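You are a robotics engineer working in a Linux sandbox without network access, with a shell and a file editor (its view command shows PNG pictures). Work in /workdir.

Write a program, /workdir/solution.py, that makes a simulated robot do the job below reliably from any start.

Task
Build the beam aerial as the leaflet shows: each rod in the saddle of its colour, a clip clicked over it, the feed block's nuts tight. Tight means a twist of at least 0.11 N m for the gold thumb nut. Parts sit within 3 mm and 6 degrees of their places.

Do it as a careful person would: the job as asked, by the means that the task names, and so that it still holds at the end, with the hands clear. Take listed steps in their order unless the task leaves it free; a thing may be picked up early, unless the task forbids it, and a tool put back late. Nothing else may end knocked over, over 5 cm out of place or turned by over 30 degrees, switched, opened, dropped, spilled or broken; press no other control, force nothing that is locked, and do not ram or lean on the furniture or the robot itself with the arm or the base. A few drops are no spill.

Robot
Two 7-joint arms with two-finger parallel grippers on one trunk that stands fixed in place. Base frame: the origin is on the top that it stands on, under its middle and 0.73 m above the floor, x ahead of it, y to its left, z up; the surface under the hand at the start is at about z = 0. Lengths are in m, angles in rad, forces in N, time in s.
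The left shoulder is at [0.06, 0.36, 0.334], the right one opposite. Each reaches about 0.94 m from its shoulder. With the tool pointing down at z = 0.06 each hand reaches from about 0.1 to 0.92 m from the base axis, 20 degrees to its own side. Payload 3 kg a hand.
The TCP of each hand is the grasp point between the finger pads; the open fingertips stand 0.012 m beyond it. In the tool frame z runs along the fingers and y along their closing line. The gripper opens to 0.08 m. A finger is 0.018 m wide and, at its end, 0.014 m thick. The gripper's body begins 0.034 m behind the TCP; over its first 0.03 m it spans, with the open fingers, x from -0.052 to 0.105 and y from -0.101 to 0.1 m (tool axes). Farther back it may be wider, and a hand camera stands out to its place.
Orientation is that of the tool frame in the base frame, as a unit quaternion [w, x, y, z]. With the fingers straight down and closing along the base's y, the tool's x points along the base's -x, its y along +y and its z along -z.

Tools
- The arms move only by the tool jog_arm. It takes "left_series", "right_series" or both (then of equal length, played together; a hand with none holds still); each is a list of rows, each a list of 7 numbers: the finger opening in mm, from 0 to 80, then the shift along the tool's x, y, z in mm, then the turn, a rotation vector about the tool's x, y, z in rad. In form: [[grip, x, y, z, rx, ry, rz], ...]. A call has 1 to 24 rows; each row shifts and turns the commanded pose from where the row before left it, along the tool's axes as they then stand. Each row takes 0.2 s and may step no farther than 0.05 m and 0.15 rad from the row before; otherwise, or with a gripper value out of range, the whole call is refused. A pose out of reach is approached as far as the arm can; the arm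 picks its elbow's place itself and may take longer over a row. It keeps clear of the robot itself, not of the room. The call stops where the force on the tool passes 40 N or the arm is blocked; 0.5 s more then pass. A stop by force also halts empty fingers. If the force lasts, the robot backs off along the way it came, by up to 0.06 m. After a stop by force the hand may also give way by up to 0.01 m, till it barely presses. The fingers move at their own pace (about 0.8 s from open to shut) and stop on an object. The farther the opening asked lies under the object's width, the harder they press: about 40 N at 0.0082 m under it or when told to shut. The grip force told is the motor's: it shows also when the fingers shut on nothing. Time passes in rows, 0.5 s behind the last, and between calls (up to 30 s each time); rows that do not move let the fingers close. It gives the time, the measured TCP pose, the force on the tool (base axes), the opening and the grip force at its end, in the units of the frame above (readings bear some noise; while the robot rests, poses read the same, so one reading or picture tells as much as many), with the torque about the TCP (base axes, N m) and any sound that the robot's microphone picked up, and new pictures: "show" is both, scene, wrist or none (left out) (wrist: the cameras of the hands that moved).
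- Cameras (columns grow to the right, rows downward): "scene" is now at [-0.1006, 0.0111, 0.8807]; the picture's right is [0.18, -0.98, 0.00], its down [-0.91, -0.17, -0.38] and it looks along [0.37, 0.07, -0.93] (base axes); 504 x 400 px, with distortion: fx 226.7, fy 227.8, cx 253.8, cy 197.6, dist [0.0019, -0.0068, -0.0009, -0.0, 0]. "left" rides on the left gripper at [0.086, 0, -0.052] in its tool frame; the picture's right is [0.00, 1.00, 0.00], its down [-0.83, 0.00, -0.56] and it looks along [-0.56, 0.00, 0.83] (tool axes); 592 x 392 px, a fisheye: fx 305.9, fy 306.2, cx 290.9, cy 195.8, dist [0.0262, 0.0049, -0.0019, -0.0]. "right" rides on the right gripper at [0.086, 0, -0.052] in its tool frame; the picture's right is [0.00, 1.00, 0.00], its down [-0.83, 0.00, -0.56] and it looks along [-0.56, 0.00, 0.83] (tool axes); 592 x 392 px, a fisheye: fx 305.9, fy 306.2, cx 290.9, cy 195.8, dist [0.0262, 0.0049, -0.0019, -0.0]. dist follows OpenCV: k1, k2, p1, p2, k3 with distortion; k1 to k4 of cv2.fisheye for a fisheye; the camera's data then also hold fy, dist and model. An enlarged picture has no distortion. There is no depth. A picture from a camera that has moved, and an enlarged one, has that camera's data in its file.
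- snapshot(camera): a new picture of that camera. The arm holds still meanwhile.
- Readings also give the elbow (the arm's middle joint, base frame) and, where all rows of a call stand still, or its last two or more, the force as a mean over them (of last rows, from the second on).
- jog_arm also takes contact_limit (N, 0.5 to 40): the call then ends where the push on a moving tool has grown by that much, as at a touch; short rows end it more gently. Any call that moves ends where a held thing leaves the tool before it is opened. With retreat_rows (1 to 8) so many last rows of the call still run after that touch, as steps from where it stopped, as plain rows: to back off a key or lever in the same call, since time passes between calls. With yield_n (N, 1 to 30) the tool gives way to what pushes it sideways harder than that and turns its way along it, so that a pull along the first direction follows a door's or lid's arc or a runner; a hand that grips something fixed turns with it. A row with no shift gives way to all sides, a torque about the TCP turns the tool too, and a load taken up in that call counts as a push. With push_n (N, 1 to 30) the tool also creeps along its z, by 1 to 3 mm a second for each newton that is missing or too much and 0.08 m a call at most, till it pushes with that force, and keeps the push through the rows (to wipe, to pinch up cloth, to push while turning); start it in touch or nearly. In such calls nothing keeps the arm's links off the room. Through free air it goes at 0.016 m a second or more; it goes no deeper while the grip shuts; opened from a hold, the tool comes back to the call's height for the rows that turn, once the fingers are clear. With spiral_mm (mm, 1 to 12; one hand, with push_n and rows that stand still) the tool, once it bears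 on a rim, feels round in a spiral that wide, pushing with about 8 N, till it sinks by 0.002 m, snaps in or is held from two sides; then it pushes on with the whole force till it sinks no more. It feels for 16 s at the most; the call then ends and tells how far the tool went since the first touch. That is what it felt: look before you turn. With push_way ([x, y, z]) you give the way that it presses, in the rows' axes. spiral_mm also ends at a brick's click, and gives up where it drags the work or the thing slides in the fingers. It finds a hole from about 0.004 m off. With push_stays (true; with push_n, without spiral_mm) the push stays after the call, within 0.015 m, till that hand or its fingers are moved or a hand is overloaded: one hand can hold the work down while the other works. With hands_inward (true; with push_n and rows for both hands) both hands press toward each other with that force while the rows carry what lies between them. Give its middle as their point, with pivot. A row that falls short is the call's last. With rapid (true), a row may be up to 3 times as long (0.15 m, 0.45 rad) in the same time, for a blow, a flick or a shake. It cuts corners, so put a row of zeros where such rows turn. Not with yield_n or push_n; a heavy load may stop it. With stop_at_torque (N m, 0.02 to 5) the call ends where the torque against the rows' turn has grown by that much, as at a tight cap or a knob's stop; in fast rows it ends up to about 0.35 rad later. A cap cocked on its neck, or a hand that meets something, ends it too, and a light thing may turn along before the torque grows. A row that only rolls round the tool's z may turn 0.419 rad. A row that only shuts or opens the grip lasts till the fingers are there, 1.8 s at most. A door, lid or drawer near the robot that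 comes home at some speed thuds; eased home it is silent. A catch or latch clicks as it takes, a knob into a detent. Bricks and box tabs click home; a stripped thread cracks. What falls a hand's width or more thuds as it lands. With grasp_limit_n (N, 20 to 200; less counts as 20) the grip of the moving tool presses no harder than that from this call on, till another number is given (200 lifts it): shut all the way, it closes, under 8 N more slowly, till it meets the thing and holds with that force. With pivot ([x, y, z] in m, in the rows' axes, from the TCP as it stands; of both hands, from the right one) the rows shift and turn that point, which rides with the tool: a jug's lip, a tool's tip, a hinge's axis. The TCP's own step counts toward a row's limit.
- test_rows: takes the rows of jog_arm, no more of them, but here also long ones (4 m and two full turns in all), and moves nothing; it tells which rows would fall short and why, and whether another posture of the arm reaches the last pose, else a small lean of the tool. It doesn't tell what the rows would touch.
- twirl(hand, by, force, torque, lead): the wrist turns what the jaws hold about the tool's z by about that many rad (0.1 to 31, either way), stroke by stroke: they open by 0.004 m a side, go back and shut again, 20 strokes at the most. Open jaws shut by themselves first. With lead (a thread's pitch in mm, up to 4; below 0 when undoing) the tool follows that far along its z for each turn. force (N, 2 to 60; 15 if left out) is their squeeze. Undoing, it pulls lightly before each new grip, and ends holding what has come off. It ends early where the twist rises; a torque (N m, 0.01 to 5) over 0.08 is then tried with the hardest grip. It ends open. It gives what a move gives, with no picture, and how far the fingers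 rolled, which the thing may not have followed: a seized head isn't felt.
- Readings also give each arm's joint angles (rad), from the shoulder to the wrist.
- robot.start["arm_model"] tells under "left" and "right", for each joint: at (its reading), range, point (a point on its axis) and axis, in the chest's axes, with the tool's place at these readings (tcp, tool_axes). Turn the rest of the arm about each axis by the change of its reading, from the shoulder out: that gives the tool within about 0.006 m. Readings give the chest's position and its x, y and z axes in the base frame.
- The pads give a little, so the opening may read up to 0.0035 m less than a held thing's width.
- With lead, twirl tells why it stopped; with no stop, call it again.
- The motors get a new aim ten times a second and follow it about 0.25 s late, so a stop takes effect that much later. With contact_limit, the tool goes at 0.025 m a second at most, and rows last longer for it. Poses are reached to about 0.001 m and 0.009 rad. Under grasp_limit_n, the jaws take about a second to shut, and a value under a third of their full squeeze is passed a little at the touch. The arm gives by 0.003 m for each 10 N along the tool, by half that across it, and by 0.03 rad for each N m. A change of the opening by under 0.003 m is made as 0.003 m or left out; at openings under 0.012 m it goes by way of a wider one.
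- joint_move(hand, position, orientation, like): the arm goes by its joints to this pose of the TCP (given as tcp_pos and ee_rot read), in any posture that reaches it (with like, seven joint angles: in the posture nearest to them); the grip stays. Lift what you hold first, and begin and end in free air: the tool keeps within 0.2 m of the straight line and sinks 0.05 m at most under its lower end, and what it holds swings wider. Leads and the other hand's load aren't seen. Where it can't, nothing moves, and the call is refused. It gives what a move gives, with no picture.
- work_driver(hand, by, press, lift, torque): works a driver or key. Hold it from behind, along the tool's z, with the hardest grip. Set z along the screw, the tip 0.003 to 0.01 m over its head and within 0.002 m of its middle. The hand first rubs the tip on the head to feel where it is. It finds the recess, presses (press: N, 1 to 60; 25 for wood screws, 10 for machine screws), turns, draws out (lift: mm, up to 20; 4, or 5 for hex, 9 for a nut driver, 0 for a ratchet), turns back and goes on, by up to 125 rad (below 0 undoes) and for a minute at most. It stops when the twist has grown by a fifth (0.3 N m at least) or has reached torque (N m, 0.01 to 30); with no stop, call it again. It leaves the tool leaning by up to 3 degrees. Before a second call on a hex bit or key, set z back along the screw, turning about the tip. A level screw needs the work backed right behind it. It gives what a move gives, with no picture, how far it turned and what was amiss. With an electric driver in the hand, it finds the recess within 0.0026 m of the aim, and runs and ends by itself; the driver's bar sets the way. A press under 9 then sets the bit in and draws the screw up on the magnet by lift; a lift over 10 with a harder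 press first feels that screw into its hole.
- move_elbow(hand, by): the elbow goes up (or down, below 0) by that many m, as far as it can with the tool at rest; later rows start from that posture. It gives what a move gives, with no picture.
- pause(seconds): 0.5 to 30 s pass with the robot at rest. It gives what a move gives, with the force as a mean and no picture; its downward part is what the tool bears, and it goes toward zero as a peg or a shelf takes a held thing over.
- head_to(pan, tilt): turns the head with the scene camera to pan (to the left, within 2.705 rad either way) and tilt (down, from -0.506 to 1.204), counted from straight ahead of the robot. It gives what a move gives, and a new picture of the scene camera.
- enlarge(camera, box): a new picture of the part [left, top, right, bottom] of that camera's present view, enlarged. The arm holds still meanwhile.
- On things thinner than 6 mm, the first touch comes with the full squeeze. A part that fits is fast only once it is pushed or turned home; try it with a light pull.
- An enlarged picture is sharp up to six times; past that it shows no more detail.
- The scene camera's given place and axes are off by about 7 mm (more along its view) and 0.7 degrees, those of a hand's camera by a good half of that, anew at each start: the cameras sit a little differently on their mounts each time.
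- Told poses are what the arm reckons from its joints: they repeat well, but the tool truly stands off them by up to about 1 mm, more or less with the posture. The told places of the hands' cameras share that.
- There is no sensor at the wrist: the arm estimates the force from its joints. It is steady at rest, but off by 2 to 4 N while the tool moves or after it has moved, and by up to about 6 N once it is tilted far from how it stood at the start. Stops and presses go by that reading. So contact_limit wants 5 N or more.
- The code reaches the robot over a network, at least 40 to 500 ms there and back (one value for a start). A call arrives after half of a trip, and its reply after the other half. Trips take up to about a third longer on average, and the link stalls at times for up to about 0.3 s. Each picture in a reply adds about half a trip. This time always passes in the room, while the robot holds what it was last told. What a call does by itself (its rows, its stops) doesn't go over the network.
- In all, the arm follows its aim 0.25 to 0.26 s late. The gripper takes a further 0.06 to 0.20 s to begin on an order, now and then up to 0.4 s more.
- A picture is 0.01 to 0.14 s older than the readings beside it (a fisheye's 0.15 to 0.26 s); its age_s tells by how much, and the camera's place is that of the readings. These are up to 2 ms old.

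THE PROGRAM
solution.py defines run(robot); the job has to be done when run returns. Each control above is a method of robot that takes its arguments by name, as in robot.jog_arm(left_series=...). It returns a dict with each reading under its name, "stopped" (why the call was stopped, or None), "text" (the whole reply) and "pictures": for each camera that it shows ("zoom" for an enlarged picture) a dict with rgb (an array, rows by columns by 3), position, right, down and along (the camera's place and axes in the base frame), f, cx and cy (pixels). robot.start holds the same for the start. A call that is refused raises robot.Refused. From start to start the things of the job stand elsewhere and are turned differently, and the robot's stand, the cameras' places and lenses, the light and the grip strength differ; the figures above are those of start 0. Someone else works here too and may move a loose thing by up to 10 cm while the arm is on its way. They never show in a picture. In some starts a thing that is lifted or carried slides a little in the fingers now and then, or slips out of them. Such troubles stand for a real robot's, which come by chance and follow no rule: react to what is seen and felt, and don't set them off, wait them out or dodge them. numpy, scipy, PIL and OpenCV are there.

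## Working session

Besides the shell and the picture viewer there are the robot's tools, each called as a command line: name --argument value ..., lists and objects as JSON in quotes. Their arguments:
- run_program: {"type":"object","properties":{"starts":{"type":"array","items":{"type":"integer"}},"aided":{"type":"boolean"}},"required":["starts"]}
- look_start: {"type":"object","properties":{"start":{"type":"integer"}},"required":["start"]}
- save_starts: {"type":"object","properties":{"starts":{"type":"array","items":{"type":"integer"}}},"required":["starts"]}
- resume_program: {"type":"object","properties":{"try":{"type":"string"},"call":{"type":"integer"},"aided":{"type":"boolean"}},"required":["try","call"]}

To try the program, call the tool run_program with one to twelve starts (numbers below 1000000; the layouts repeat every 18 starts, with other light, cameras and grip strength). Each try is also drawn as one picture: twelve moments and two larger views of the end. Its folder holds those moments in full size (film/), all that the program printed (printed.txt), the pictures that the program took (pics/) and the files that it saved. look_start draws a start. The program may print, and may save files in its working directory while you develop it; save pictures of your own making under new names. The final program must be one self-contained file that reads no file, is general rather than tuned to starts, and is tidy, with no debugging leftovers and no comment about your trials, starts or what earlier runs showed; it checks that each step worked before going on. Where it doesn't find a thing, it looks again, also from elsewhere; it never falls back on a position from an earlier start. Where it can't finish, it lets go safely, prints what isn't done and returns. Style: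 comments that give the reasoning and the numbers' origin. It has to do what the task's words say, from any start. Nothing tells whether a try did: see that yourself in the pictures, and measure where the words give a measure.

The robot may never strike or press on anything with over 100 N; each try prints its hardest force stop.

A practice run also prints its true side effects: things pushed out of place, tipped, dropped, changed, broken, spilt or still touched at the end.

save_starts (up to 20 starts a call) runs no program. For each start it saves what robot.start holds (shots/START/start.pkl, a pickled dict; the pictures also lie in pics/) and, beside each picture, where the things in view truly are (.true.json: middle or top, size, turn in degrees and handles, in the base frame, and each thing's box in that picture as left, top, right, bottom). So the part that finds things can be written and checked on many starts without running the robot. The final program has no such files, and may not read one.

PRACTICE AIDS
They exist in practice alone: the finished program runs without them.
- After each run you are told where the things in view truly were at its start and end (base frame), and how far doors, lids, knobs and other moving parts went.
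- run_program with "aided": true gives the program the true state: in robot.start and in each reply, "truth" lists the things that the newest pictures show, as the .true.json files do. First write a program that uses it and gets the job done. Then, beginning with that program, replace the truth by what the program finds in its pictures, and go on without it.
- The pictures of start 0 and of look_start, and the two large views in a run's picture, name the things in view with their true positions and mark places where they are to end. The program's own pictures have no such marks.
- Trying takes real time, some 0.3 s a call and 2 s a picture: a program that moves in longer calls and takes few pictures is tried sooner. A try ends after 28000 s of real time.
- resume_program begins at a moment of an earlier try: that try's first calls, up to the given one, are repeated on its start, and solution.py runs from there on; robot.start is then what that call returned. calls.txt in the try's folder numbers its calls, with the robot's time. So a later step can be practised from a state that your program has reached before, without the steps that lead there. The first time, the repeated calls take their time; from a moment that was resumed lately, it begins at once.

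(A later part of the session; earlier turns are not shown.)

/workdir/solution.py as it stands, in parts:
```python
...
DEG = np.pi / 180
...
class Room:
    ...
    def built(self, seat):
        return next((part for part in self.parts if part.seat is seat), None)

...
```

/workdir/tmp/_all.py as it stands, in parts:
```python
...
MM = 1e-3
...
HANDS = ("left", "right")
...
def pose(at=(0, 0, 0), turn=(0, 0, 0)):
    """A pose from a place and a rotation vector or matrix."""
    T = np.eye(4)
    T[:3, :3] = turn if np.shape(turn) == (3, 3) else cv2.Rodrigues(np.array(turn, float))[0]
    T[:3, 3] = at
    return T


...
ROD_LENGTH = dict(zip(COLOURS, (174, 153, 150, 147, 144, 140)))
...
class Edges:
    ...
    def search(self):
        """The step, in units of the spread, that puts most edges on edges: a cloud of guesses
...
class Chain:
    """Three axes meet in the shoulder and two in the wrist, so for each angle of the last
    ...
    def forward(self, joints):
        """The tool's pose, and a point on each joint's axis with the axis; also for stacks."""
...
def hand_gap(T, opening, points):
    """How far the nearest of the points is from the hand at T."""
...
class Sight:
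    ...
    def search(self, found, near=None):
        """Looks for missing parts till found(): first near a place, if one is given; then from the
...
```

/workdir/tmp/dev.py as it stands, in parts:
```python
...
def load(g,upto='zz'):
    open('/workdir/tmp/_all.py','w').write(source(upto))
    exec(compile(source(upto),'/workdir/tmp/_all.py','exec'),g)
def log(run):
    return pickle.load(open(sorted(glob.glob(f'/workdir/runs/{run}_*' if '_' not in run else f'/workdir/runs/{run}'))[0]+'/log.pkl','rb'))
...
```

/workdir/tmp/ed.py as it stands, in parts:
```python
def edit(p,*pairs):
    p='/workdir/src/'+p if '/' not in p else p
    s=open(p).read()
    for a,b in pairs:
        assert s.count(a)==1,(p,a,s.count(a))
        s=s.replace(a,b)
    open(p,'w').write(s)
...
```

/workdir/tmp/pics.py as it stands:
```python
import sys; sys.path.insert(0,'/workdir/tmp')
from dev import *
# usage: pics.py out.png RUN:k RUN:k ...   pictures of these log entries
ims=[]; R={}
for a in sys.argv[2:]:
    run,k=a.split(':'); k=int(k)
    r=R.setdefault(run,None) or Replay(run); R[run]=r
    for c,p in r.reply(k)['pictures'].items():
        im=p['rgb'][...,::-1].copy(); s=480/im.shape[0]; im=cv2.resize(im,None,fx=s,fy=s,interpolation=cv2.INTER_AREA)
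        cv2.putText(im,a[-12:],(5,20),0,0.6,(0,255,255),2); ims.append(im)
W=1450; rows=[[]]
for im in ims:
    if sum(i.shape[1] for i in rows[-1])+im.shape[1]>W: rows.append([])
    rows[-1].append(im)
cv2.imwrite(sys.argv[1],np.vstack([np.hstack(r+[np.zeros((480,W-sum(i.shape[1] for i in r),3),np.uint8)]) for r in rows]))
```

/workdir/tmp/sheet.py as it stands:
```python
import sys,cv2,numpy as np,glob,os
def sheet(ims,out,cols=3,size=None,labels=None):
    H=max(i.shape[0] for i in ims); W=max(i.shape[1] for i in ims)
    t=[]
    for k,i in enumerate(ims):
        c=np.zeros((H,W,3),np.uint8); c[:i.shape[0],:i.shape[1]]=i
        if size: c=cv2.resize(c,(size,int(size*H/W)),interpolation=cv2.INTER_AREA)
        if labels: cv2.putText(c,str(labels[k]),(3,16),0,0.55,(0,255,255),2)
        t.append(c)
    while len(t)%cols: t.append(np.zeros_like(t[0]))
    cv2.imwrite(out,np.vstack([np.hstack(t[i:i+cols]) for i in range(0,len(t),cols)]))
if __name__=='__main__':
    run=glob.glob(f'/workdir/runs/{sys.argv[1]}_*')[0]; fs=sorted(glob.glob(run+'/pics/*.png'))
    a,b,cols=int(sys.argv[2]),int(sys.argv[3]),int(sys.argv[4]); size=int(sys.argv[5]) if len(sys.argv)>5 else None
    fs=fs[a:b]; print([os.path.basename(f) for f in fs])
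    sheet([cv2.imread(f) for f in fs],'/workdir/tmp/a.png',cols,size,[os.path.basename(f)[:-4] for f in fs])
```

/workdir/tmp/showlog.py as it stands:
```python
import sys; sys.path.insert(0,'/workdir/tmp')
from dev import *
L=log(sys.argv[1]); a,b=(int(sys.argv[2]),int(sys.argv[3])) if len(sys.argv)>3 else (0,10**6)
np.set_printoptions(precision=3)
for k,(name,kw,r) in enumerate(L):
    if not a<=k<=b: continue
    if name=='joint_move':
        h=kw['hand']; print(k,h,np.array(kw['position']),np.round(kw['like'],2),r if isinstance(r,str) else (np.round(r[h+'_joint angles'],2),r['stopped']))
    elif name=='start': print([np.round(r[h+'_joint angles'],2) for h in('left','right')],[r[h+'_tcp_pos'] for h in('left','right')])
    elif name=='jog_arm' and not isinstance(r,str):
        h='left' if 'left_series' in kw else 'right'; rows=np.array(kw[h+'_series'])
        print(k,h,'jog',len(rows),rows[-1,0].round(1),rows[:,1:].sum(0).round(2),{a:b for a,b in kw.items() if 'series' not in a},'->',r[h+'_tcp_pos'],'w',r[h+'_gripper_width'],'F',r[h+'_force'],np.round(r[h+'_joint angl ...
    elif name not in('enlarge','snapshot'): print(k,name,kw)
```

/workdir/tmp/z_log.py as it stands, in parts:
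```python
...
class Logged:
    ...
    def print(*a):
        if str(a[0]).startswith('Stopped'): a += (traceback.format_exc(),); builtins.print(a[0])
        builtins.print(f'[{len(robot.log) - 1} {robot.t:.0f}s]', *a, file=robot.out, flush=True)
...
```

```bash
cd /workdir; grep -v aloft runs/041_start4004/out.txt | awk -F'[][ ]' '$2>=494 && $2<=510' | grep -v -E "snapshot|doubt|grip |boom " | cut -c1-170; grep -E "found clip" runs/041_start4004/out.txt | cut -c1-100; cd tmp; python showlog.py 041_start4004 500 520 | cut -c1-250; cd ..; echo; grep -v aloft runs/041_start4005/out.txt | awk -F'[][ ]' '$2>=180 && $2<=373' | grep -E "MOVE|BUILT|in place|heard" | cut -c1-150 | uniq -f2 | tail -32
```

```text
[496 1204s]    . jog_arm heard: snap
[500 1209s]   in place clip 0.83 [ 0.0375 -0.0391 -0.0516] 0.9
[500 1209s] BUILT clip on the green rod
[500 1209s] MOVE clip left [0.4886 0.2273 0.008 ] 2.66 [ 0.0755 -0.2356  0.008 ] [-0.03   -0.4884 -0.8721]
[504 1217s] examine clip left 0.77 (array([0.5806, 2.1014, 0.    ]), array([0., 1., 0.])) 0.91
[504 1217s] MOVE clip left [0.4886 0.2273 0.008 ] 1.82 [ 0.076  -0.2335  0.008 ] [ 0.0183 -0.4754 -0.8796]
[508 1225s] grasp clip 0.0 0.0206 [ 0.2609 -0.0398 -0.4609]
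[510 1228s] clip on the blue rod: the jaws didn't shut on the part as they should
[510 1228s] MOVE clip left [0.4886 0.2273 0.008 ] 1.82 [ 0.076  -0.2335  0.008 ] [ 0.0183 -0.4754 -0.8796]
[40 64s] found clip 0.82 [0.1878 0.0571 0.008 ] [0. 1. 0.]
[40 64s] found clip 0.76 [ 0.3442 -0.1203  0.008 ] [0. 1. 0.]
[40 64s] found clip 0.74 [ 0.0755 -0.2356  0.008 ] [0. 1. 0.]
[40 64s] found clip 0.71 [0.2975 0.0891 0.008 ] [0. 1. 0.]
[40 64s] found clip 0.7 [ 0.2282 -0.1757  0.008 ] [0. 1. 0.]
[40 64s] found clip 0.69 [ 0.1474 -0.2692  0.008 ] [0. 1. 0.]
[514 1236s] found clip 0.65 [ 0.2929 -0.3538  0.008 ] [0. 1. 0.]
[636 1400s] found clip 0.64 [ 0.5605 -0.6048  0.008 ] [0. 1. 0.]
501 left jog 1 36.2 [ -0.    -0.05 -12.33   0.     0.     0.  ] {} -> [0.3785, -0.2089, 0.1266] w 0.0362 F [1.3, -1.2, 0.7] [ 1.02  0.57  0.04  1.82 -0.03  0.75  1.08] 
502 left [ 0.198 -0.138  0.147] [ 0.61  0.27  0.49  2.44 -1.43 -0.    1.34] (array([ 0.63,  0.27,  0.47,  2.43, -1.46, -0.01,  1.36]), None)
503 left [ 0.072 -0.21   0.135] [ 0.76  0.47  0.62  2.26 -1.51  0.09  1.44] (array([ 0.77,  0.47,  0.62,  2.26, -1.51,  0.09,  1.44]), None)
505 left jog 1 35.4 [0. 0. 0. 0. 0. 0.] {} -> [0.0718, -0.2102, 0.1346] w 0.0362 F [2.1, 1.4, 0.0] [ 0.76  0.47  0.62  2.26 -1.51  0.09  1.44] 
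506 left jog 5 35.4 [44.75  8.61 80.27 -0.05  0.    0.05] {} -> [0.0713, -0.2087, 0.0429] w 0.0362 F [1.5, -1.5, -0.3] [ 0.84  0.71  0.57  2.11 -1.99  0.23  1.8 ] 
507 left jog 3 35.4 [ 0.  0. 25.  0.  0. -0.] {'contact_limit': 8} -> [0.0718, -0.2207, 0.02] w 0.0362 F [1.8, -0.4, -0.1] [ 0.85  0.79  0.56  2.05 -2.01  0.25  1.8 ] 
508 left jog 1 0.0 [0. 0. 0. 0. 0. 0.] {} -> [0.0718, -0.2206, 0.02] w 0.0 F [2.9, -0.5, -0.2] [ 0.85  0.79  0.56  2.05 -2.01  0.25  1.8 ] 
509 left jog 1 35.4 [0. 0. 0. 0. 0. 0.] {} -> [0.0718, -0.2206, 0.02] w 0.0349 F [2.9, -0.4, -0.1] [ 0.85  0.79  0.56  2.05 -2.01  0.25  1.8 ] 
510 left jog 7 35.4 [ -42.24   -7.87 -104.44    0.      0.     -0.  ] {} -> [0.0709, -0.2081, 0.1322] w 0.0349 F [3.3, -0.1, -0.6] [ 0.81  0.45  0.6   2.26 -1.51  0.14  1.42] 
513 left [ 0.179 -0.143  0.19 ] [ 1.33  0.12  0.01  2.33 -0.    0.7  -1.02] (array([ 1.26,  0.12,  0.08,  2.33, -0.02,  0.7 , -1.  ]), None)
515 left [0.612 0.378 0.462] [-0.07 -0.03  0.04  1.77 -0.01  1.4  -0.5 ] (array([-0.  , -0.03, -0.02,  1.76, -0.01,  1.41, -0.5 ]), None)
516 left [0.129 0.754 0.72 ] [-1.4  -0.18 -0.    1.22 -0.    2.11 -0.  ] (array([-1.34, -0.19, -0.05,  1.23, -0.01,  2.1 ,  0.01]), None)
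517 right [ 0.586 -0.724  0.393] [-1.73  0.14  0.98  2.05  1.32  0.88 -1.58] (array([-1.68,  0.14,  0.93,  2.05,  1.32,  0.89, -1.58]), None)
518 right [ 0.277 -0.364  0.134] [-2.12  0.47  2.01  2.88  2.65 -0.35 -3.18] REFUSED it found no way there; nothing moved
519 right [ 0.532 -0.565  0.202] [-1.9   0.3   1.47  2.46  1.99  0.27 -2.38] (array([-1.87,  0.22,  1.43,  2.48,  1.99,  0.34, -2.34]), None)
520 right [ 0.277 -0.364  0.134] [-2.12  0.47  2.01  2.88  2.65 -0.35 -3.18] REFUSED it found no way there; nothing moved

[214 697s] MOVE orange right seat 2.0 [ 0.2986 -0.4259  0.0069] [ 0.0895 -0.2248 -0.9703]
[243 734s]   in place orange 0.77 [-0.2302  0.1341 -0.376 ] 0.6
[243 734s] BUILT orange rod
[243 734s] MOVE yellow right seat 0.48 [ 0.3973 -0.4038  0.0069] [ 0.  0. -1.]
[245 738s] MOVE yellow right seat 0.05 [ 0.3967 -0.4062  0.0069] [ 0.  0. -1.]
[257 757s]   in place yellow 0.75 [ 0.0963 -0.3438  0.0701] 2.1
[257 757s] BUILT yellow rod
[257 757s] MOVE green right seat 0.43 [0.4912 0.2293 0.0069] [ 0.  0. -1.]
[260 764s] MOVE green right seat 0.29 [0.4908 0.2279 0.0069] [-0.2388 -0.039  -0.9703]
[277 792s]   in place green 0.83 [-0.5192  0.2711  0.7537] 0.4
[277 792s] BUILT green rod
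[277 792s] MOVE blue right seat 0.11 [ 0.4885 -0.3416  0.0069] [ 0. -0. -1.]
[280 797s] MOVE blue right seat -0.22 [ 0.4886 -0.343   0.0069] [ 0. -0. -1.]
[292 815s]   in place blue 0.7 [-0.287  -0.3091  0.1555] 2.2
[292 815s] BUILT blue rod
[292 815s] MOVE purple left seat 1.38 [0.3405 0.4089 0.0069] [-0.2379 -0.0438 -0.9703]
[298 827s] MOVE purple left seat 0.52 [0.3405 0.4079 0.0069] [-0.2381 -0.0428 -0.9703]
[310 848s]   in place purple 0.76 [0.3518 0.2205 0.2786] 1.0
[310 848s] BUILT purple rod
[310 848s] MOVE clip left [0.4889 0.3784 0.0103] 0.31 [0.4033 0.2825 0.008 ] [-0.4803 -0.5967 -0.6428]
[313 852s] MOVE clip left [0.4889 0.3784 0.0103] -0.11 [0.4035 0.284  0.008 ] [-0.4919 -0.5873 -0.6428]
[325 873s] MOVE clip left seat 0.68 [0.4889 0.3784 0.0103] [-0.1553 -0.1855 -0.9703]
[328 878s] MOVE clip left seat 0.19 [0.4866 0.3789 0.0103] [-0.1581 -0.1831 -0.9703]
[336 890s]   in place red 0.89 [-0.4711  0.0328  0.2353] 0.6
[338 896s]    . jog_arm heard: snap
[342 899s]   in place clip 0.8 [ 0.0102 -0.1889  0.0445] 0.7
[342 899s] BUILT clip on the red rod
[342 899s] MOVE clip right [ 0.4584 -0.4916  0.0103] 1.16 [ 0.4884 -0.4916  0.008 ] [ 0.2589 -0.4277 -0.866 ]
[348 912s] MOVE clip right [ 0.4584 -0.4916  0.0103] 0.21 [ 0.4887 -0.4936  0.008 ] [ 0.2613 -0.4263 -0.866 ]
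[363 934s] MOVE clip right seat 0.23 [ 0.4584 -0.4916  0.0103] [ 0. -0. -1.]
[365 937s] MOVE clip right seat -0.17 [ 0.4585 -0.4937  0.0103] [ 0. -0. -1.]
[373 950s]   in place orange 0.83 [0.1126 0.4318 2.5601] 11.0
```

```bash
cd /workdir/tmp; python - <<'EOF'
import sys; sys.path.insert(0,'/workdir/tmp')
from dev import *
L=log('041_start4005')
print([k for k in range(225,376) if L[k][0] in('enlarge','snapshot','head_to')])
EOF
python showlog.py 041_start4005 343 373 | cut -c1-210; python pics.py /workdir/pics/a.png 041_start4005:243 041_start4005:253 041_start4005:257 041_start4005:370 041_start4005:373
```

```text
[237, 239, 243, 245, 253, 257, 260, 268, 272, 277, 280, 288, 292, 298, 306, 310, 313, 328, 336, 342, 348, 365, 373]
343 left jog 1 36.4 [ 2.39  0.   -9.74  0.    0.    0.  ] {} -> [0.3815, 0.2353, 0.1292] w 0.0362 F [0.4, -2.1, -2.0] [ 0.21 -0.08  0.14  2.74  0.14  0.7   0.23] 
344 left [0.497 0.597 0.416] [-0.59 -0.13  0.07  1.98  0.07  1.41  0.11] (array([-0.55, -0.13,  0.02,  1.98,  0.06,  1.41,  0.12]), None)
345 left [0.129 0.754 0.72 ] [-1.4  -0.18 -0.    1.21 -0.    2.11 -0.  ] (array([-1.33, -0.18, -0.05,  1.21, -0.01,  2.11,  0.01]), None)
346 right [ 0.556 -0.669  0.299] [-0.02  0.17 -0.62  1.99  0.37  1.04  0.24] (array([-0.05,  0.16, -0.59,  1.99,  0.36,  1.04,  0.25]), None)
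347 right [ 0.478 -0.475  0.13 ] [ 1.29  0.51 -1.19  2.76  0.75 -0.03  0.47] (array([ 1.29,  0.51, -1.19,  2.76,  0.74, -0.03,  0.48]), None)
349 right jog 1 37.2 [0. 0. 0. 0. 0. 0.] {} -> [0.4778, -0.4748, 0.1303] w 0.037 F [-1.3, 1.3, 0.0] [ 1.29  0.51 -1.19  2.76  0.74 -0.02  0.48] 
350 right jog 5 37.2 [43.88 -0.93 79.74 -0.   -0.   -0.  ] {} -> [0.4789, -0.477, 0.0389] w 0.037 F [-2.2, 2.4, 1.1] [ 0.64  0.61 -0.56  2.68  0.61 -0.32  0.61] 
351 right jog 3 37.2 [-0.  0. 25.  0. -0.  0.] {'contact_limit': 8} -> [0.4847, -0.488, 0.0174] w 0.037 F [-1.6, 1.5, 1.2] [ 0.52  0.67 -0.48  2.64  0.55 -0.37  0.64] 
352 right jog 1 0.0 [0. 0. 0. 0. 0. 0.] {} -> [0.4847, -0.4875, 0.0174] w 0.0264 F [-1.7, 2.2, 1.3] [ 0.52  0.67 -0.48  2.64  0.55 -0.37  0.64] 
353 right jog 6 0.0 [-57.5    0.   -99.59   0.    -0.     0.  ] {} -> [0.4843, -0.4871, 0.1326] w 0.0264 F [-0.4, 1.3, -0.8] [ 1.23  0.5  -1.17  2.74  0.74 -0.03  0.44] 
354 right [ 0.485 -0.527  0.172] [ 1.13 -0.16 -1.4   2.69  1.14  0.02  0.81] REFUSED it found no way there; nothing moved
355 right [ 0.491 -0.505  0.162] [ 1.18  0.17 -1.28  2.71  0.94 -0.01  0.62] (array([ 1.19,  0.18, -1.29,  2.71,  0.96, -0.  ,  0.6 ]), None)
356 right [ 0.485 -0.527  0.172] [ 1.13 -0.16 -1.4   2.69  1.14  0.02  0.81] REFUSED it found no way there; nothing moved
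357 right [ 0.507 -0.492  0.158] [ 0.3   0.11 -0.67  2.47  0.75  0.73  0.45] (array([ 0.3 ,  0.11, -0.67,  2.47,  0.76,  0.73,  0.45]), None)
358 right [ 0.461 -0.498  0.135] [-0.6   0.41  0.09  2.1   0.36  1.44  0.33] (array([-0.58,  0.41,  0.08,  2.1 ,  0.37,  1.44,  0.32]), None)
359 right jog 5 0.0 [-69.37   0.82  56.52  -0.     0.    -0.  ] {} -> [0.4626, -0.4987, 0.0457] w 0.0264 F [0.9, -2.5, 2.9] [-0.56  0.61  0.07  2.06  0.38  1.29  0.27] 
360 right jog 2 0.0 [-17.16   0.    14.4   -0.    -0.    -0.  ] {'contact_limit': 8} -> [0.4628, -0.499, 0.0231] w 0.0264 F [0.9, -2.4, 2.7] [-0.56  0.66  0.07  2.04  0.38  1.26  0.26] 
361 right jog 10 0.0 [-9.19  0.    7.71 -0.   -0.   -0.  ] {'contact_limit': 6} -> [0.4632, -0.4991, 0.0217] w 0.0264 F [1.1, -1.7, 4.2] [-0.56  0.67  0.06  2.03  0.38  1.26  0.26] stopped in row 4 (right hand)
362 right jog 1 37.2 [0. 0. 0. 0. 0. 0.] {} -> [0.4631, -0.4991, 0.0216] w 0.0372 F [0.9, -1.5, 3.2] [-0.56  0.67  0.06  2.03  0.38  1.26  0.26] 
363 right jog 7 37.2 [ 71.09  -0.12 -83.71   0.     0.    -0.  ] {} -> [0.4716, -0.5144, 0.1296] w 0.0372 F [0.9, -2.8, 2.0] [-0.57  0.46  0.05  2.03  0.36  1.46  0.31] 
364 right [ 0.457 -0.491  0.127] [-0.32  0.03  0.    2.67 -0.    0.44  0.7 ] (array([-0.34,  0.03,  0.02,  2.67, -0.  ,  0.44,  0.71]), None)
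366 right jog 1 37.0 [0. 0. 0. 0. 0. 0.] {} -> [0.4568, -0.4913, 0.1269] w 0.0372 F [1.2, -0.7, 0.1] [-0.34  0.03  0.02  2.67 -0.    0.44  0.71] 
367 right jog 4 37.0 [-3.3   0.19 82.53  0.   -0.    0.04] {} -> [0.4582, -0.4941, 0.0446] w 0.0372 F [-1.2, -0.8, 1.5] [-0.33  0.3   0.    2.63 -0.01  0.21  0.74] 
368 right jog 3 37.0 [-0.  -0.  23.6  0.  -0.   0. ] {'contact_limit': 8} -> [0.4589, -0.4942, 0.0205] w 0.0372 F [-1.7, 0.9, 2.5] [-0.33  0.39  0.    2.61 -0.01  0.15  0.74] 
369 right jog 1 0.0 [0. 0. 0. 0. 0. 0.] {} -> [0.4588, -0.4942, 0.0206] w 0.0262 F [-1.7, 0.8, 2.8] [-0.33  0.39  0.    2.61 -0.01  0.15  0.74] 
370 right jog 6 0.0 [   0.    0. -115.    0.   -0.    0.] {} -> [0.458, -0.4938, 0.1363] w 0.0262 F [-1.1, -0.3, 1.0] [-0.32  0.01 -0.    2.66 -0.    0.47  0.73] 
371 right [0.378 0.075 0.136] [ 0.94  0.28 -0.    2.27  0.    0.59  0.94] (array([ 0.92,  0.28,  0.02,  2.26, -0.01,  0.6 ,  0.95]), None)
372 right jog 4 0.0 [-1.42  0.3  39.12  0.    0.   -0.  ] {'contact_limit': 8} -> [0.3791, 0.0749, 0.0962] w 0.0262 F [-1.5, 0.1, 2.5] [ 0.92  0.37  0.02  2.26 -0.02  0.51  0.96] 
```

View /workdir/pics/a.png

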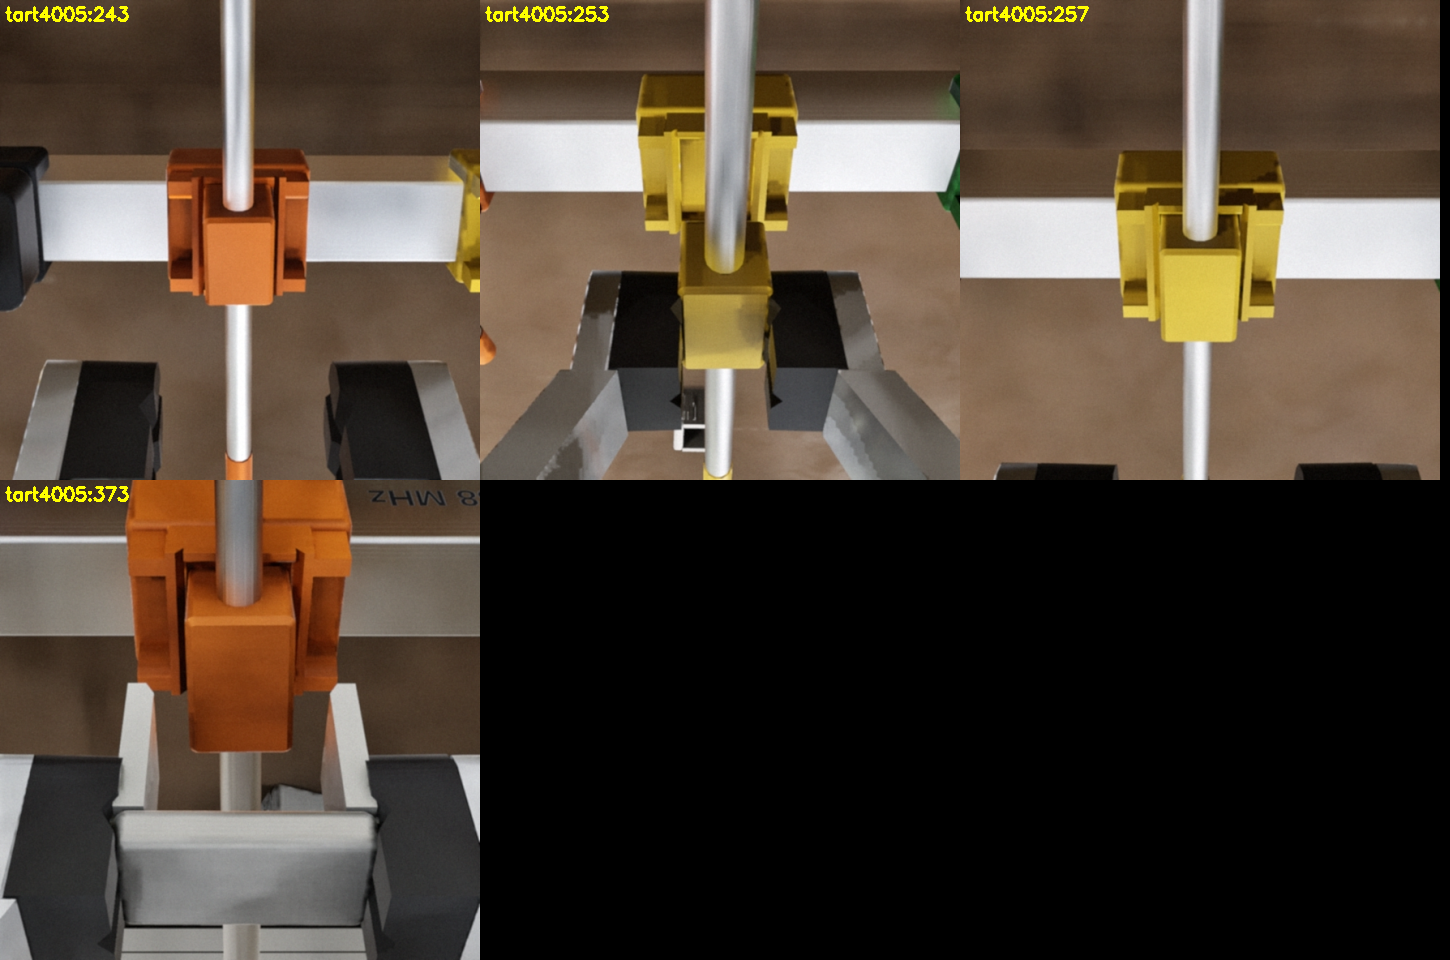

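```bash
cd /workdir/tmp; cat > t_near.py <<'EOF'
import sys; sys.path.insert(0,'/workdir/tmp')
from dev import *
load(globals())
L=log('041_start4005'); S=L[0][2]
chest=pose(S["chest position"],np.array(S["chest axes"]).T)
ch={h:Chain(S['arm_model'][h],chest) for h in HANDS}
rod=np.array([(0.38+s,0.075,0.061) for s in np.linspace(-1,1,60)*ROD_LENGTH['orange']/2*MM])
prev={h:np.array(L[243][2][h+'_joint angles']) for h in HANDS}
for k in range(244,373):
    n,kw,r=L[k]
    if isinstance(r,str) or 'left_joint angles' not in r: continue
    for h in HANDS:
        q=np.array(r[h+'_joint angles'])
        if np.abs(q-prev[h]).max()>0.005:
            Ts=ch[h].forward(np.linspace(prev[h],q,30))[0]
            g=[hand_gap(T,r[h+'_gripper_width'],rod) for T in Ts]; i=np.argmin(g)
            if g[i]<0.06: print(k,n,h,'gap %.0f mm'%(g[i]*1000-3),Ts[i][:3,3].round(3),'w',r[h+'_gripper_width'],r[h+'_force'])
        prev[h]=q
EOF
python t_near.py; grep -E "grip |lowered" ../runs/041_start4005/out.txt | awk -F'[][ ]' '$2>=230 && $2<=373' | cut -c1-110
```

```text
[237 728s]   grip 0.76 [-0.7999  0.6836 -0.4846] [ 0.1993  0.0389 -0.2745] | slid 0.82 [-3.2664  0.949   0.922
[239 729s]   grip 0.82 [-0.2838 -0.2786 -0.0245] [ 0.0783 -0.3461  0.0805] | slid 0.81 [-0.3929 -0.2728  0.024
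[240 732s]   lowered orange 1.3 [0.5076 0.2522]
[253 752s]   grip 0.74 [-1.9938  0.694  -0.3722] [-0.0425  1.5442  0.0606] | slid 0.75 [-1.745   0.685  -0.562
[254 755s]   lowered yellow 0.5 [0.7411 0.0201]
[268 778s]   grip 0.8 [ 0.606 -0.218 -0.434] [-0.0692 -0.8783 -0.0752] | slid 0.81 [ 1.8922 -0.3166 -2.9946] [
[269 781s]   lowered green 3.6 [ 0.4411 -0.1426]
[272 783s]   grip 0.82 [ 0.3868 -0.2148 -0.2181] [-0.0454  0.166  -0.0125] | slid 0.83 [ 1.1457 -0.24   -0.678
[273 786s]   lowered green 3.8 [-0.3131 -0.6622]
[288 809s]   grip 0.72 [-0.4465 -0.1785 -0.286 ] [-0.0936  1.4566 -0.5261] | slid 0.73 [ 1.7984 -0.3867 -3.545
[289 813s]   lowered blue 0.0 [ 0.966  -0.3359]
[306 842s]   grip 0.79 [-0.3605  0.5658 -0.2949] [ 0.1052 -0.6916 -0.0191] | slid 0.8 [ 1.2063  0.5678 -1.4714
[307 846s]   lowered purple 0.3 [0.8828 0.371 ]
[336 890s]   grip 0.88 [1.115  0.7751 0.7875] [ 0.1586  0.1168 -0.0334] | slid 0.89 [0.7248 0.7697 1.1111] [ 0
[337 894s]   lowered clip -0.1 [ 0.7724 -0.1039]
[373 950s]   grip 0.89 [-0.0565  0.0952 -0.152 ] [-0.1898  0.2244 -0.1649] | slid 0.88 [ 0.0186  0.0939 -0.195Traceback (most recent call last):
  File "/workdir/tmp/t_near.py", line 8, in <module>
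    prev={h:np.array(L[243][2][h+'_joint angles']) for h in HANDS}
                     ~~~~~~~~~^^^^^^^^^^^^^^^^^^^
KeyError: 'left_joint angles'
```

```bash
cd /workdir/tmp; sed -i 's/L\[243\]/L[242]/' t_near.py; python t_near.py; python - <<'EOF'
import re,glob,collections,numpy as np
# how often does a rod's lowering end more than 2 mm high, with and without lean?
st=collections.defaultdict(list)
for f in sorted(glob.glob('/workdir/runs/03[89]*/out.txt')+glob.glob('/workdir/runs/04*/out.txt')):
    lean=None; first=True
    for l in open(f):
        m=re.search(r'MOVE (\w+) (\w+) seat .*\[([^\]]*)\]$',l.strip())
        if m: lean=abs(float(m.group(3).split()[2]))<0.99; first=True
        m=re.search(r'lowered (\w+) (\S+)',l)
        if m and first:
            k=m.group(1); k='rod' if k not in('nut','clip','block') else k
            st[k,lean].append(float(m.group(2))); first=False
for k,v in sorted(st.items()): v=np.array(v); print(k,len(v),'high',(v>2).sum(),np.percentile(v,[5,50,90]).round(1), np.sort(v[v>2]))
EOF
```

```text
244 joint_move right gap 46 mm [0.391 0.058 0.124] w 0.0228 [-1.4, 0.9, 0.4]
252 jog_arm right gap 48 mm [0.378 0.008 0.094] w 0.013 [-1.0, -1.9, 2.3]
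254 jog_arm right gap 40 mm [0.381 0.008 0.073] w 0.013 [-1.7, 2.0, 2.3]
256 jog_arm right gap 36 mm [0.381 0.008 0.073] w 0.023 [-0.4, -1.7, 0.1]
259 joint_move right gap 55 mm [0.404 0.043 0.13 ] w 0.023 [-1.3, -2.7, 1.0]
269 jog_arm right gap 52 mm [ 0.382 -0.059  0.078] w 0.0128 [-0.9, -1.0, 2.8]
270 jog_arm right gap 52 mm [ 0.382 -0.059  0.078] w 0.0128 [-0.3, -1.7, 1.0]
273 jog_arm right gap 52 mm [ 0.382 -0.059  0.078] w 0.0128 [0.1, -1.6, 3.1]
274 jog_arm right gap 50 mm [ 0.382 -0.059  0.076] w 0.0128 [-1.6, 0.0, 2.1]
276 jog_arm right gap 49 mm [ 0.381 -0.06   0.074] w 0.0228 [1.0, -1.3, 0.0]
312 joint_move left gap 46 mm [0.48  0.044 0.12 ] w 0.0228 [-0.1, 0.0, -2.1]
372 jog_arm right gap 23 mm [0.379 0.075 0.096] w 0.0262 [-1.5, 0.1, 2.5]
('block', False) 48 high 4 [-0.4  0.2  0.7] [20.4 22.5 24.6 24.7]
('clip', False) 217 high 25 [-0.1  0.3  2.6] [2.2 2.6 2.6 2.6 2.8 2.8 2.8 2.9 2.9 2.9 3.1 3.1 3.1 3.1 3.2 3.2 3.3 3.3
 3.3 3.4 3.5 3.5 3.6 3.9 4.1]
('clip', True) 63 high 7 [-0.2  0.2  1.9] [2.2 2.4 2.4 2.7 2.9 3.7 4. ]
('nut', False) 111 high 24 [-0.9 -0.4  7.3] [3.  3.2 3.2 3.4 3.7 3.8 5.  5.8 6.9 7.2 7.3 7.3 7.3 7.4 7.4 7.4 7.4 7.4
 7.5 7.7 7.8 7.9 8.  8.1]
('rod', False) 194 high 39 [-0.1  0.4  3.3] [2.2 2.3 2.5 2.7 2.7 2.8 2.8 2.8 2.8 3.  3.1 3.1 3.2 3.2 3.2 3.2 3.2 3.2
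 3.3 3.3 3.4 3.4 3.4 3.4 3.4 3.5 3.5 3.6 3.6 3.6 3.6 3.6 3.6 3.7 3.9 4.1
 4.2 4.5 4.7]
('rod', True) 91 high 27 [-0.2  0.5  3.8] [2.1 2.2 2.5 2.7 2.8 2.9 2.9 3.  3.2 3.2 3.2 3.3 3.3 3.4 3.5 3.5 3.6 3.8
 3.8 3.9 4.2 4.6 4.8 4.9 5.1 5.3 5.6]
```

```bash
cd /workdir; ls; cat tmp/final.sh; grep -n "def check_rods" -A45 src/k_sight.py; grep -n "check_rods" -B12 -A25 src/m_job.py
```

```text
pics
runs
shots
solution.py
src
start0
tmp
#!/bin/sh
# The final build: src without the practice prints.
cd /workdir; cat src/*.py | grep -vP '^\s*print\("(?!Not done)' > solution.py; python3 -c "import ast;ast.parse(open('solution.py').read())" && wc -l solution.py; grep -n 'print(' solution.py
438:    def check_rods(self):
439-        """A last look from the head. A knock to the aerial would show at its long rods, and one that
440-        isn't within the 3 mm and 6 degrees allowed no longer counts as built."""
441-        room = self.room
442-        self.turn_head(0, 1.2)
443-        view = self.mosaic()
444-        boom = fit(view, SHAPES["boom"], room.boom, level_spread(4 * MM, DEG), blockers=room.solids()[:-2])[0]
445-        for rod in [part for part in room.parts if part.seat and part.kind in COLOURS]:
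446-            should = boom @ rod.seat.pose
447-            T, share = fit(view, SHAPES[rod.kind], should, level_spread(4 * MM, 12 * DEG),
448-                           blockers=room.solids(rod))
449-            distance, angle = apart(T, should)
450-            print("final", rod.kind, round(share, 2), (inverse(should) @ T)[:2, 3] / MM, round(angle / DEG, 1))
451-            if share < 0.4 or distance > 3 * MM or angle > 6 * DEG:
452-                rod.seat = None
453-
454-    def strike_off(self, part):
455-        self.room.parts.remove(part)
456-        self.phantoms.append((part.kind, part.pose[:3, 3]))
446-                self.empty_hands()
447-                self.find_lost()
448-                if not self.clear_the_way(seat):
449-                    self.advance(seat)
450-            except Setback as setback:
451-                print(f"{seat.name}: {setback}")
452-                trouble[seat] += setback.weight
453-
454-    def assemble(self):
455-        self.prepare()
456-        self.build()
457-        self.park()
458:        self.sight.check_rods()
459-
460-
461-def run(robot):
462-    job = Job(robot)
463-    for stage in (job.assemble, job.empty_hands, job.park):
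464-        try:
465-            stage()
466-        except Exception as trouble:  # Whatever it is, the hands still have to let go and get clear.
467-            print(f"Stopped: {trouble}")
468-    undone = [seat.name for seat in SEATS if not job.room.built(seat)]
469-    print("Not done: " + ", ".join(undone) if undone else "The aerial is built.")
```

```bash
cd /workdir; grep -h " final " runs/0{38,39,40,41}_*/out.txt | python3 -c "
import sys,re,numpy as np
d=[];s=[];a=[]
for l in sys.stdin:
    m=re.search(r'final (\w+) ([\d.]+) \[(.*)\] ([\d.]+)',l)
    if m:
        v=np.array(m.group(3).split(),float); d.append(np.hypot(*v)); s.append(float(m.group(2))); a.append(float(m.group(4)))
d=np.array(d);s=np.array(s);a=np.array(a)
print(len(d),np.percentile(d,[50,90,99,100]),np.percentile(s,[0,1,10,50]),np.percentile(a,[50,90,99,100]))
print(np.sort(d)[-8:])
"; sed -n 395,446p src/m_job.py
```

```text
270 [0.66587946 1.33202602 2.3656991  3.0466335 ] [0.73 0.79 0.83 0.87] [0.1 0.4 0.9 2. ]
[1.7454823  1.76269878 1.90724631 1.96602726 2.33168438 2.44140929
 2.65968714 3.0466335 ]
            reply = arm.note(self.robot.twirl(hand=arm.hand, by=8, force=25, torque=TWIST, lead=PITCH))
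            arm.aim = arm.tcp
            if "torque asked for" in reply["text"]:
                return True
            if arm.width < opening - 4 * MM:
                arm.jaws(opening)
            upright = pose(turn=np.cross(arm.tcp[:3, 2], start[:3, 2])) @ arm.tcp
            depth = min(thread, rolled / (2 * np.pi) * PITCH * MM)
            print("  recentre", (arm.tcp[:3, 3] - start[:3, 3] + depth * UP) / MM, round(thread / MM, 1))
            arm.go(pose(start[:3, 3] - depth * UP, upright[:3, :3]), step=2 * MM, opening=opening,
                   contact_limit=TOUCH)
        return False

    def fasten(self, arm, seat, seated):
        """Clicks or screws a part that is on its seat home, lets go, and checks it."""
        opening, fast = arm.width + PLAY, True
        if seat.kind == "clip":
            self.click(arm)
        if seat.kind == "nut":
            part, arm.load = arm.load, None
            fast = self.tighten(arm, seated)
            arm.load = part
        part = self.release(arm, self.room.boom @ seated, opening)
        part.seat = seat
        arm.go(shift(z=0.045) @ arm.aim, step=0.015)
        view, boom = self.look_at_seat(arm, seat, arm.boom @ seated)
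        self.in_place(arm, view, part, boom)
        if not fast:
            part.seat = None
            raise Setback("the nut doesn't get tight")
        print("BUILT", seat.name)

    # The whole.

    def empty_hands(self):
        """As a last resort, sets down what a hand still holds on whatever is under it."""
        for arm in self.arms:
            if arm.load:
                arm.go(shift(z=-arm.tcp[2, 3]) @ arm.aim, step=0.012, contact_limit=TOUCH)
                self.last_place = arm.tcp[:3, 3]
                self.room.parts.remove(self.release(arm, arm.tcp @ arm.grip, min(0.08, arm.width + PLAY)))
                arm.rise()

    def build(self):
        """Works through the leaflet in its order, and goes back to a step that has come undone."""
        trouble = dict.fromkeys(SEATS, 0.0)
        while seat := next((seat for seat in SEATS if not self.room.built(seat)), None):
            if trouble[seat] > 22:
                raise Setback(f"the {seat.name} can't be built in")
            trouble[seat] += 0.25  # so that no step can go on for ever
            try:
                self.empty_hands()
```

```bash
cd /workdir/tmp; python3 - <<'E'
from ed import edit
edit('k_sight.py' if False else '/workdir/src/k_sight.py',
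 ('''        """A last look from the head. A knock to the aerial would show at its long rods, and one that
        isn't within the 3 mm and 6 degrees allowed no longer counts as built."""''',
  '''        """A last look from the head. A knock to the aerial would show at its long rods, and one that is out
        of its place no longer counts as built: by the 6 degrees allowed, or by the 3 mm allowed and the 3 mm
        (about a pixel) that the head can be out by from this far."""'''),
 ('share < 0.4 or distance > 3 * MM or angle > 6 * DEG','share < 0.4 or distance > 6 * MM or angle > 6 * DEG'))
E
cd /workdir; tmp/final.sh; awk 'length>110{print FILENAME": "FNR": "length}' solution.py; python3 -m pyflakes solution.py 2>&1 | head
```

```text
2716 solution.py
2698:                print(f"{seat.name}: {setback}")
2714:            print(f"Stopped: {trouble}")
2716:    print("Not done: " + ", ".join(undone) if undone else "The aerial is built.")
python3.13: No module named pyflakes
```

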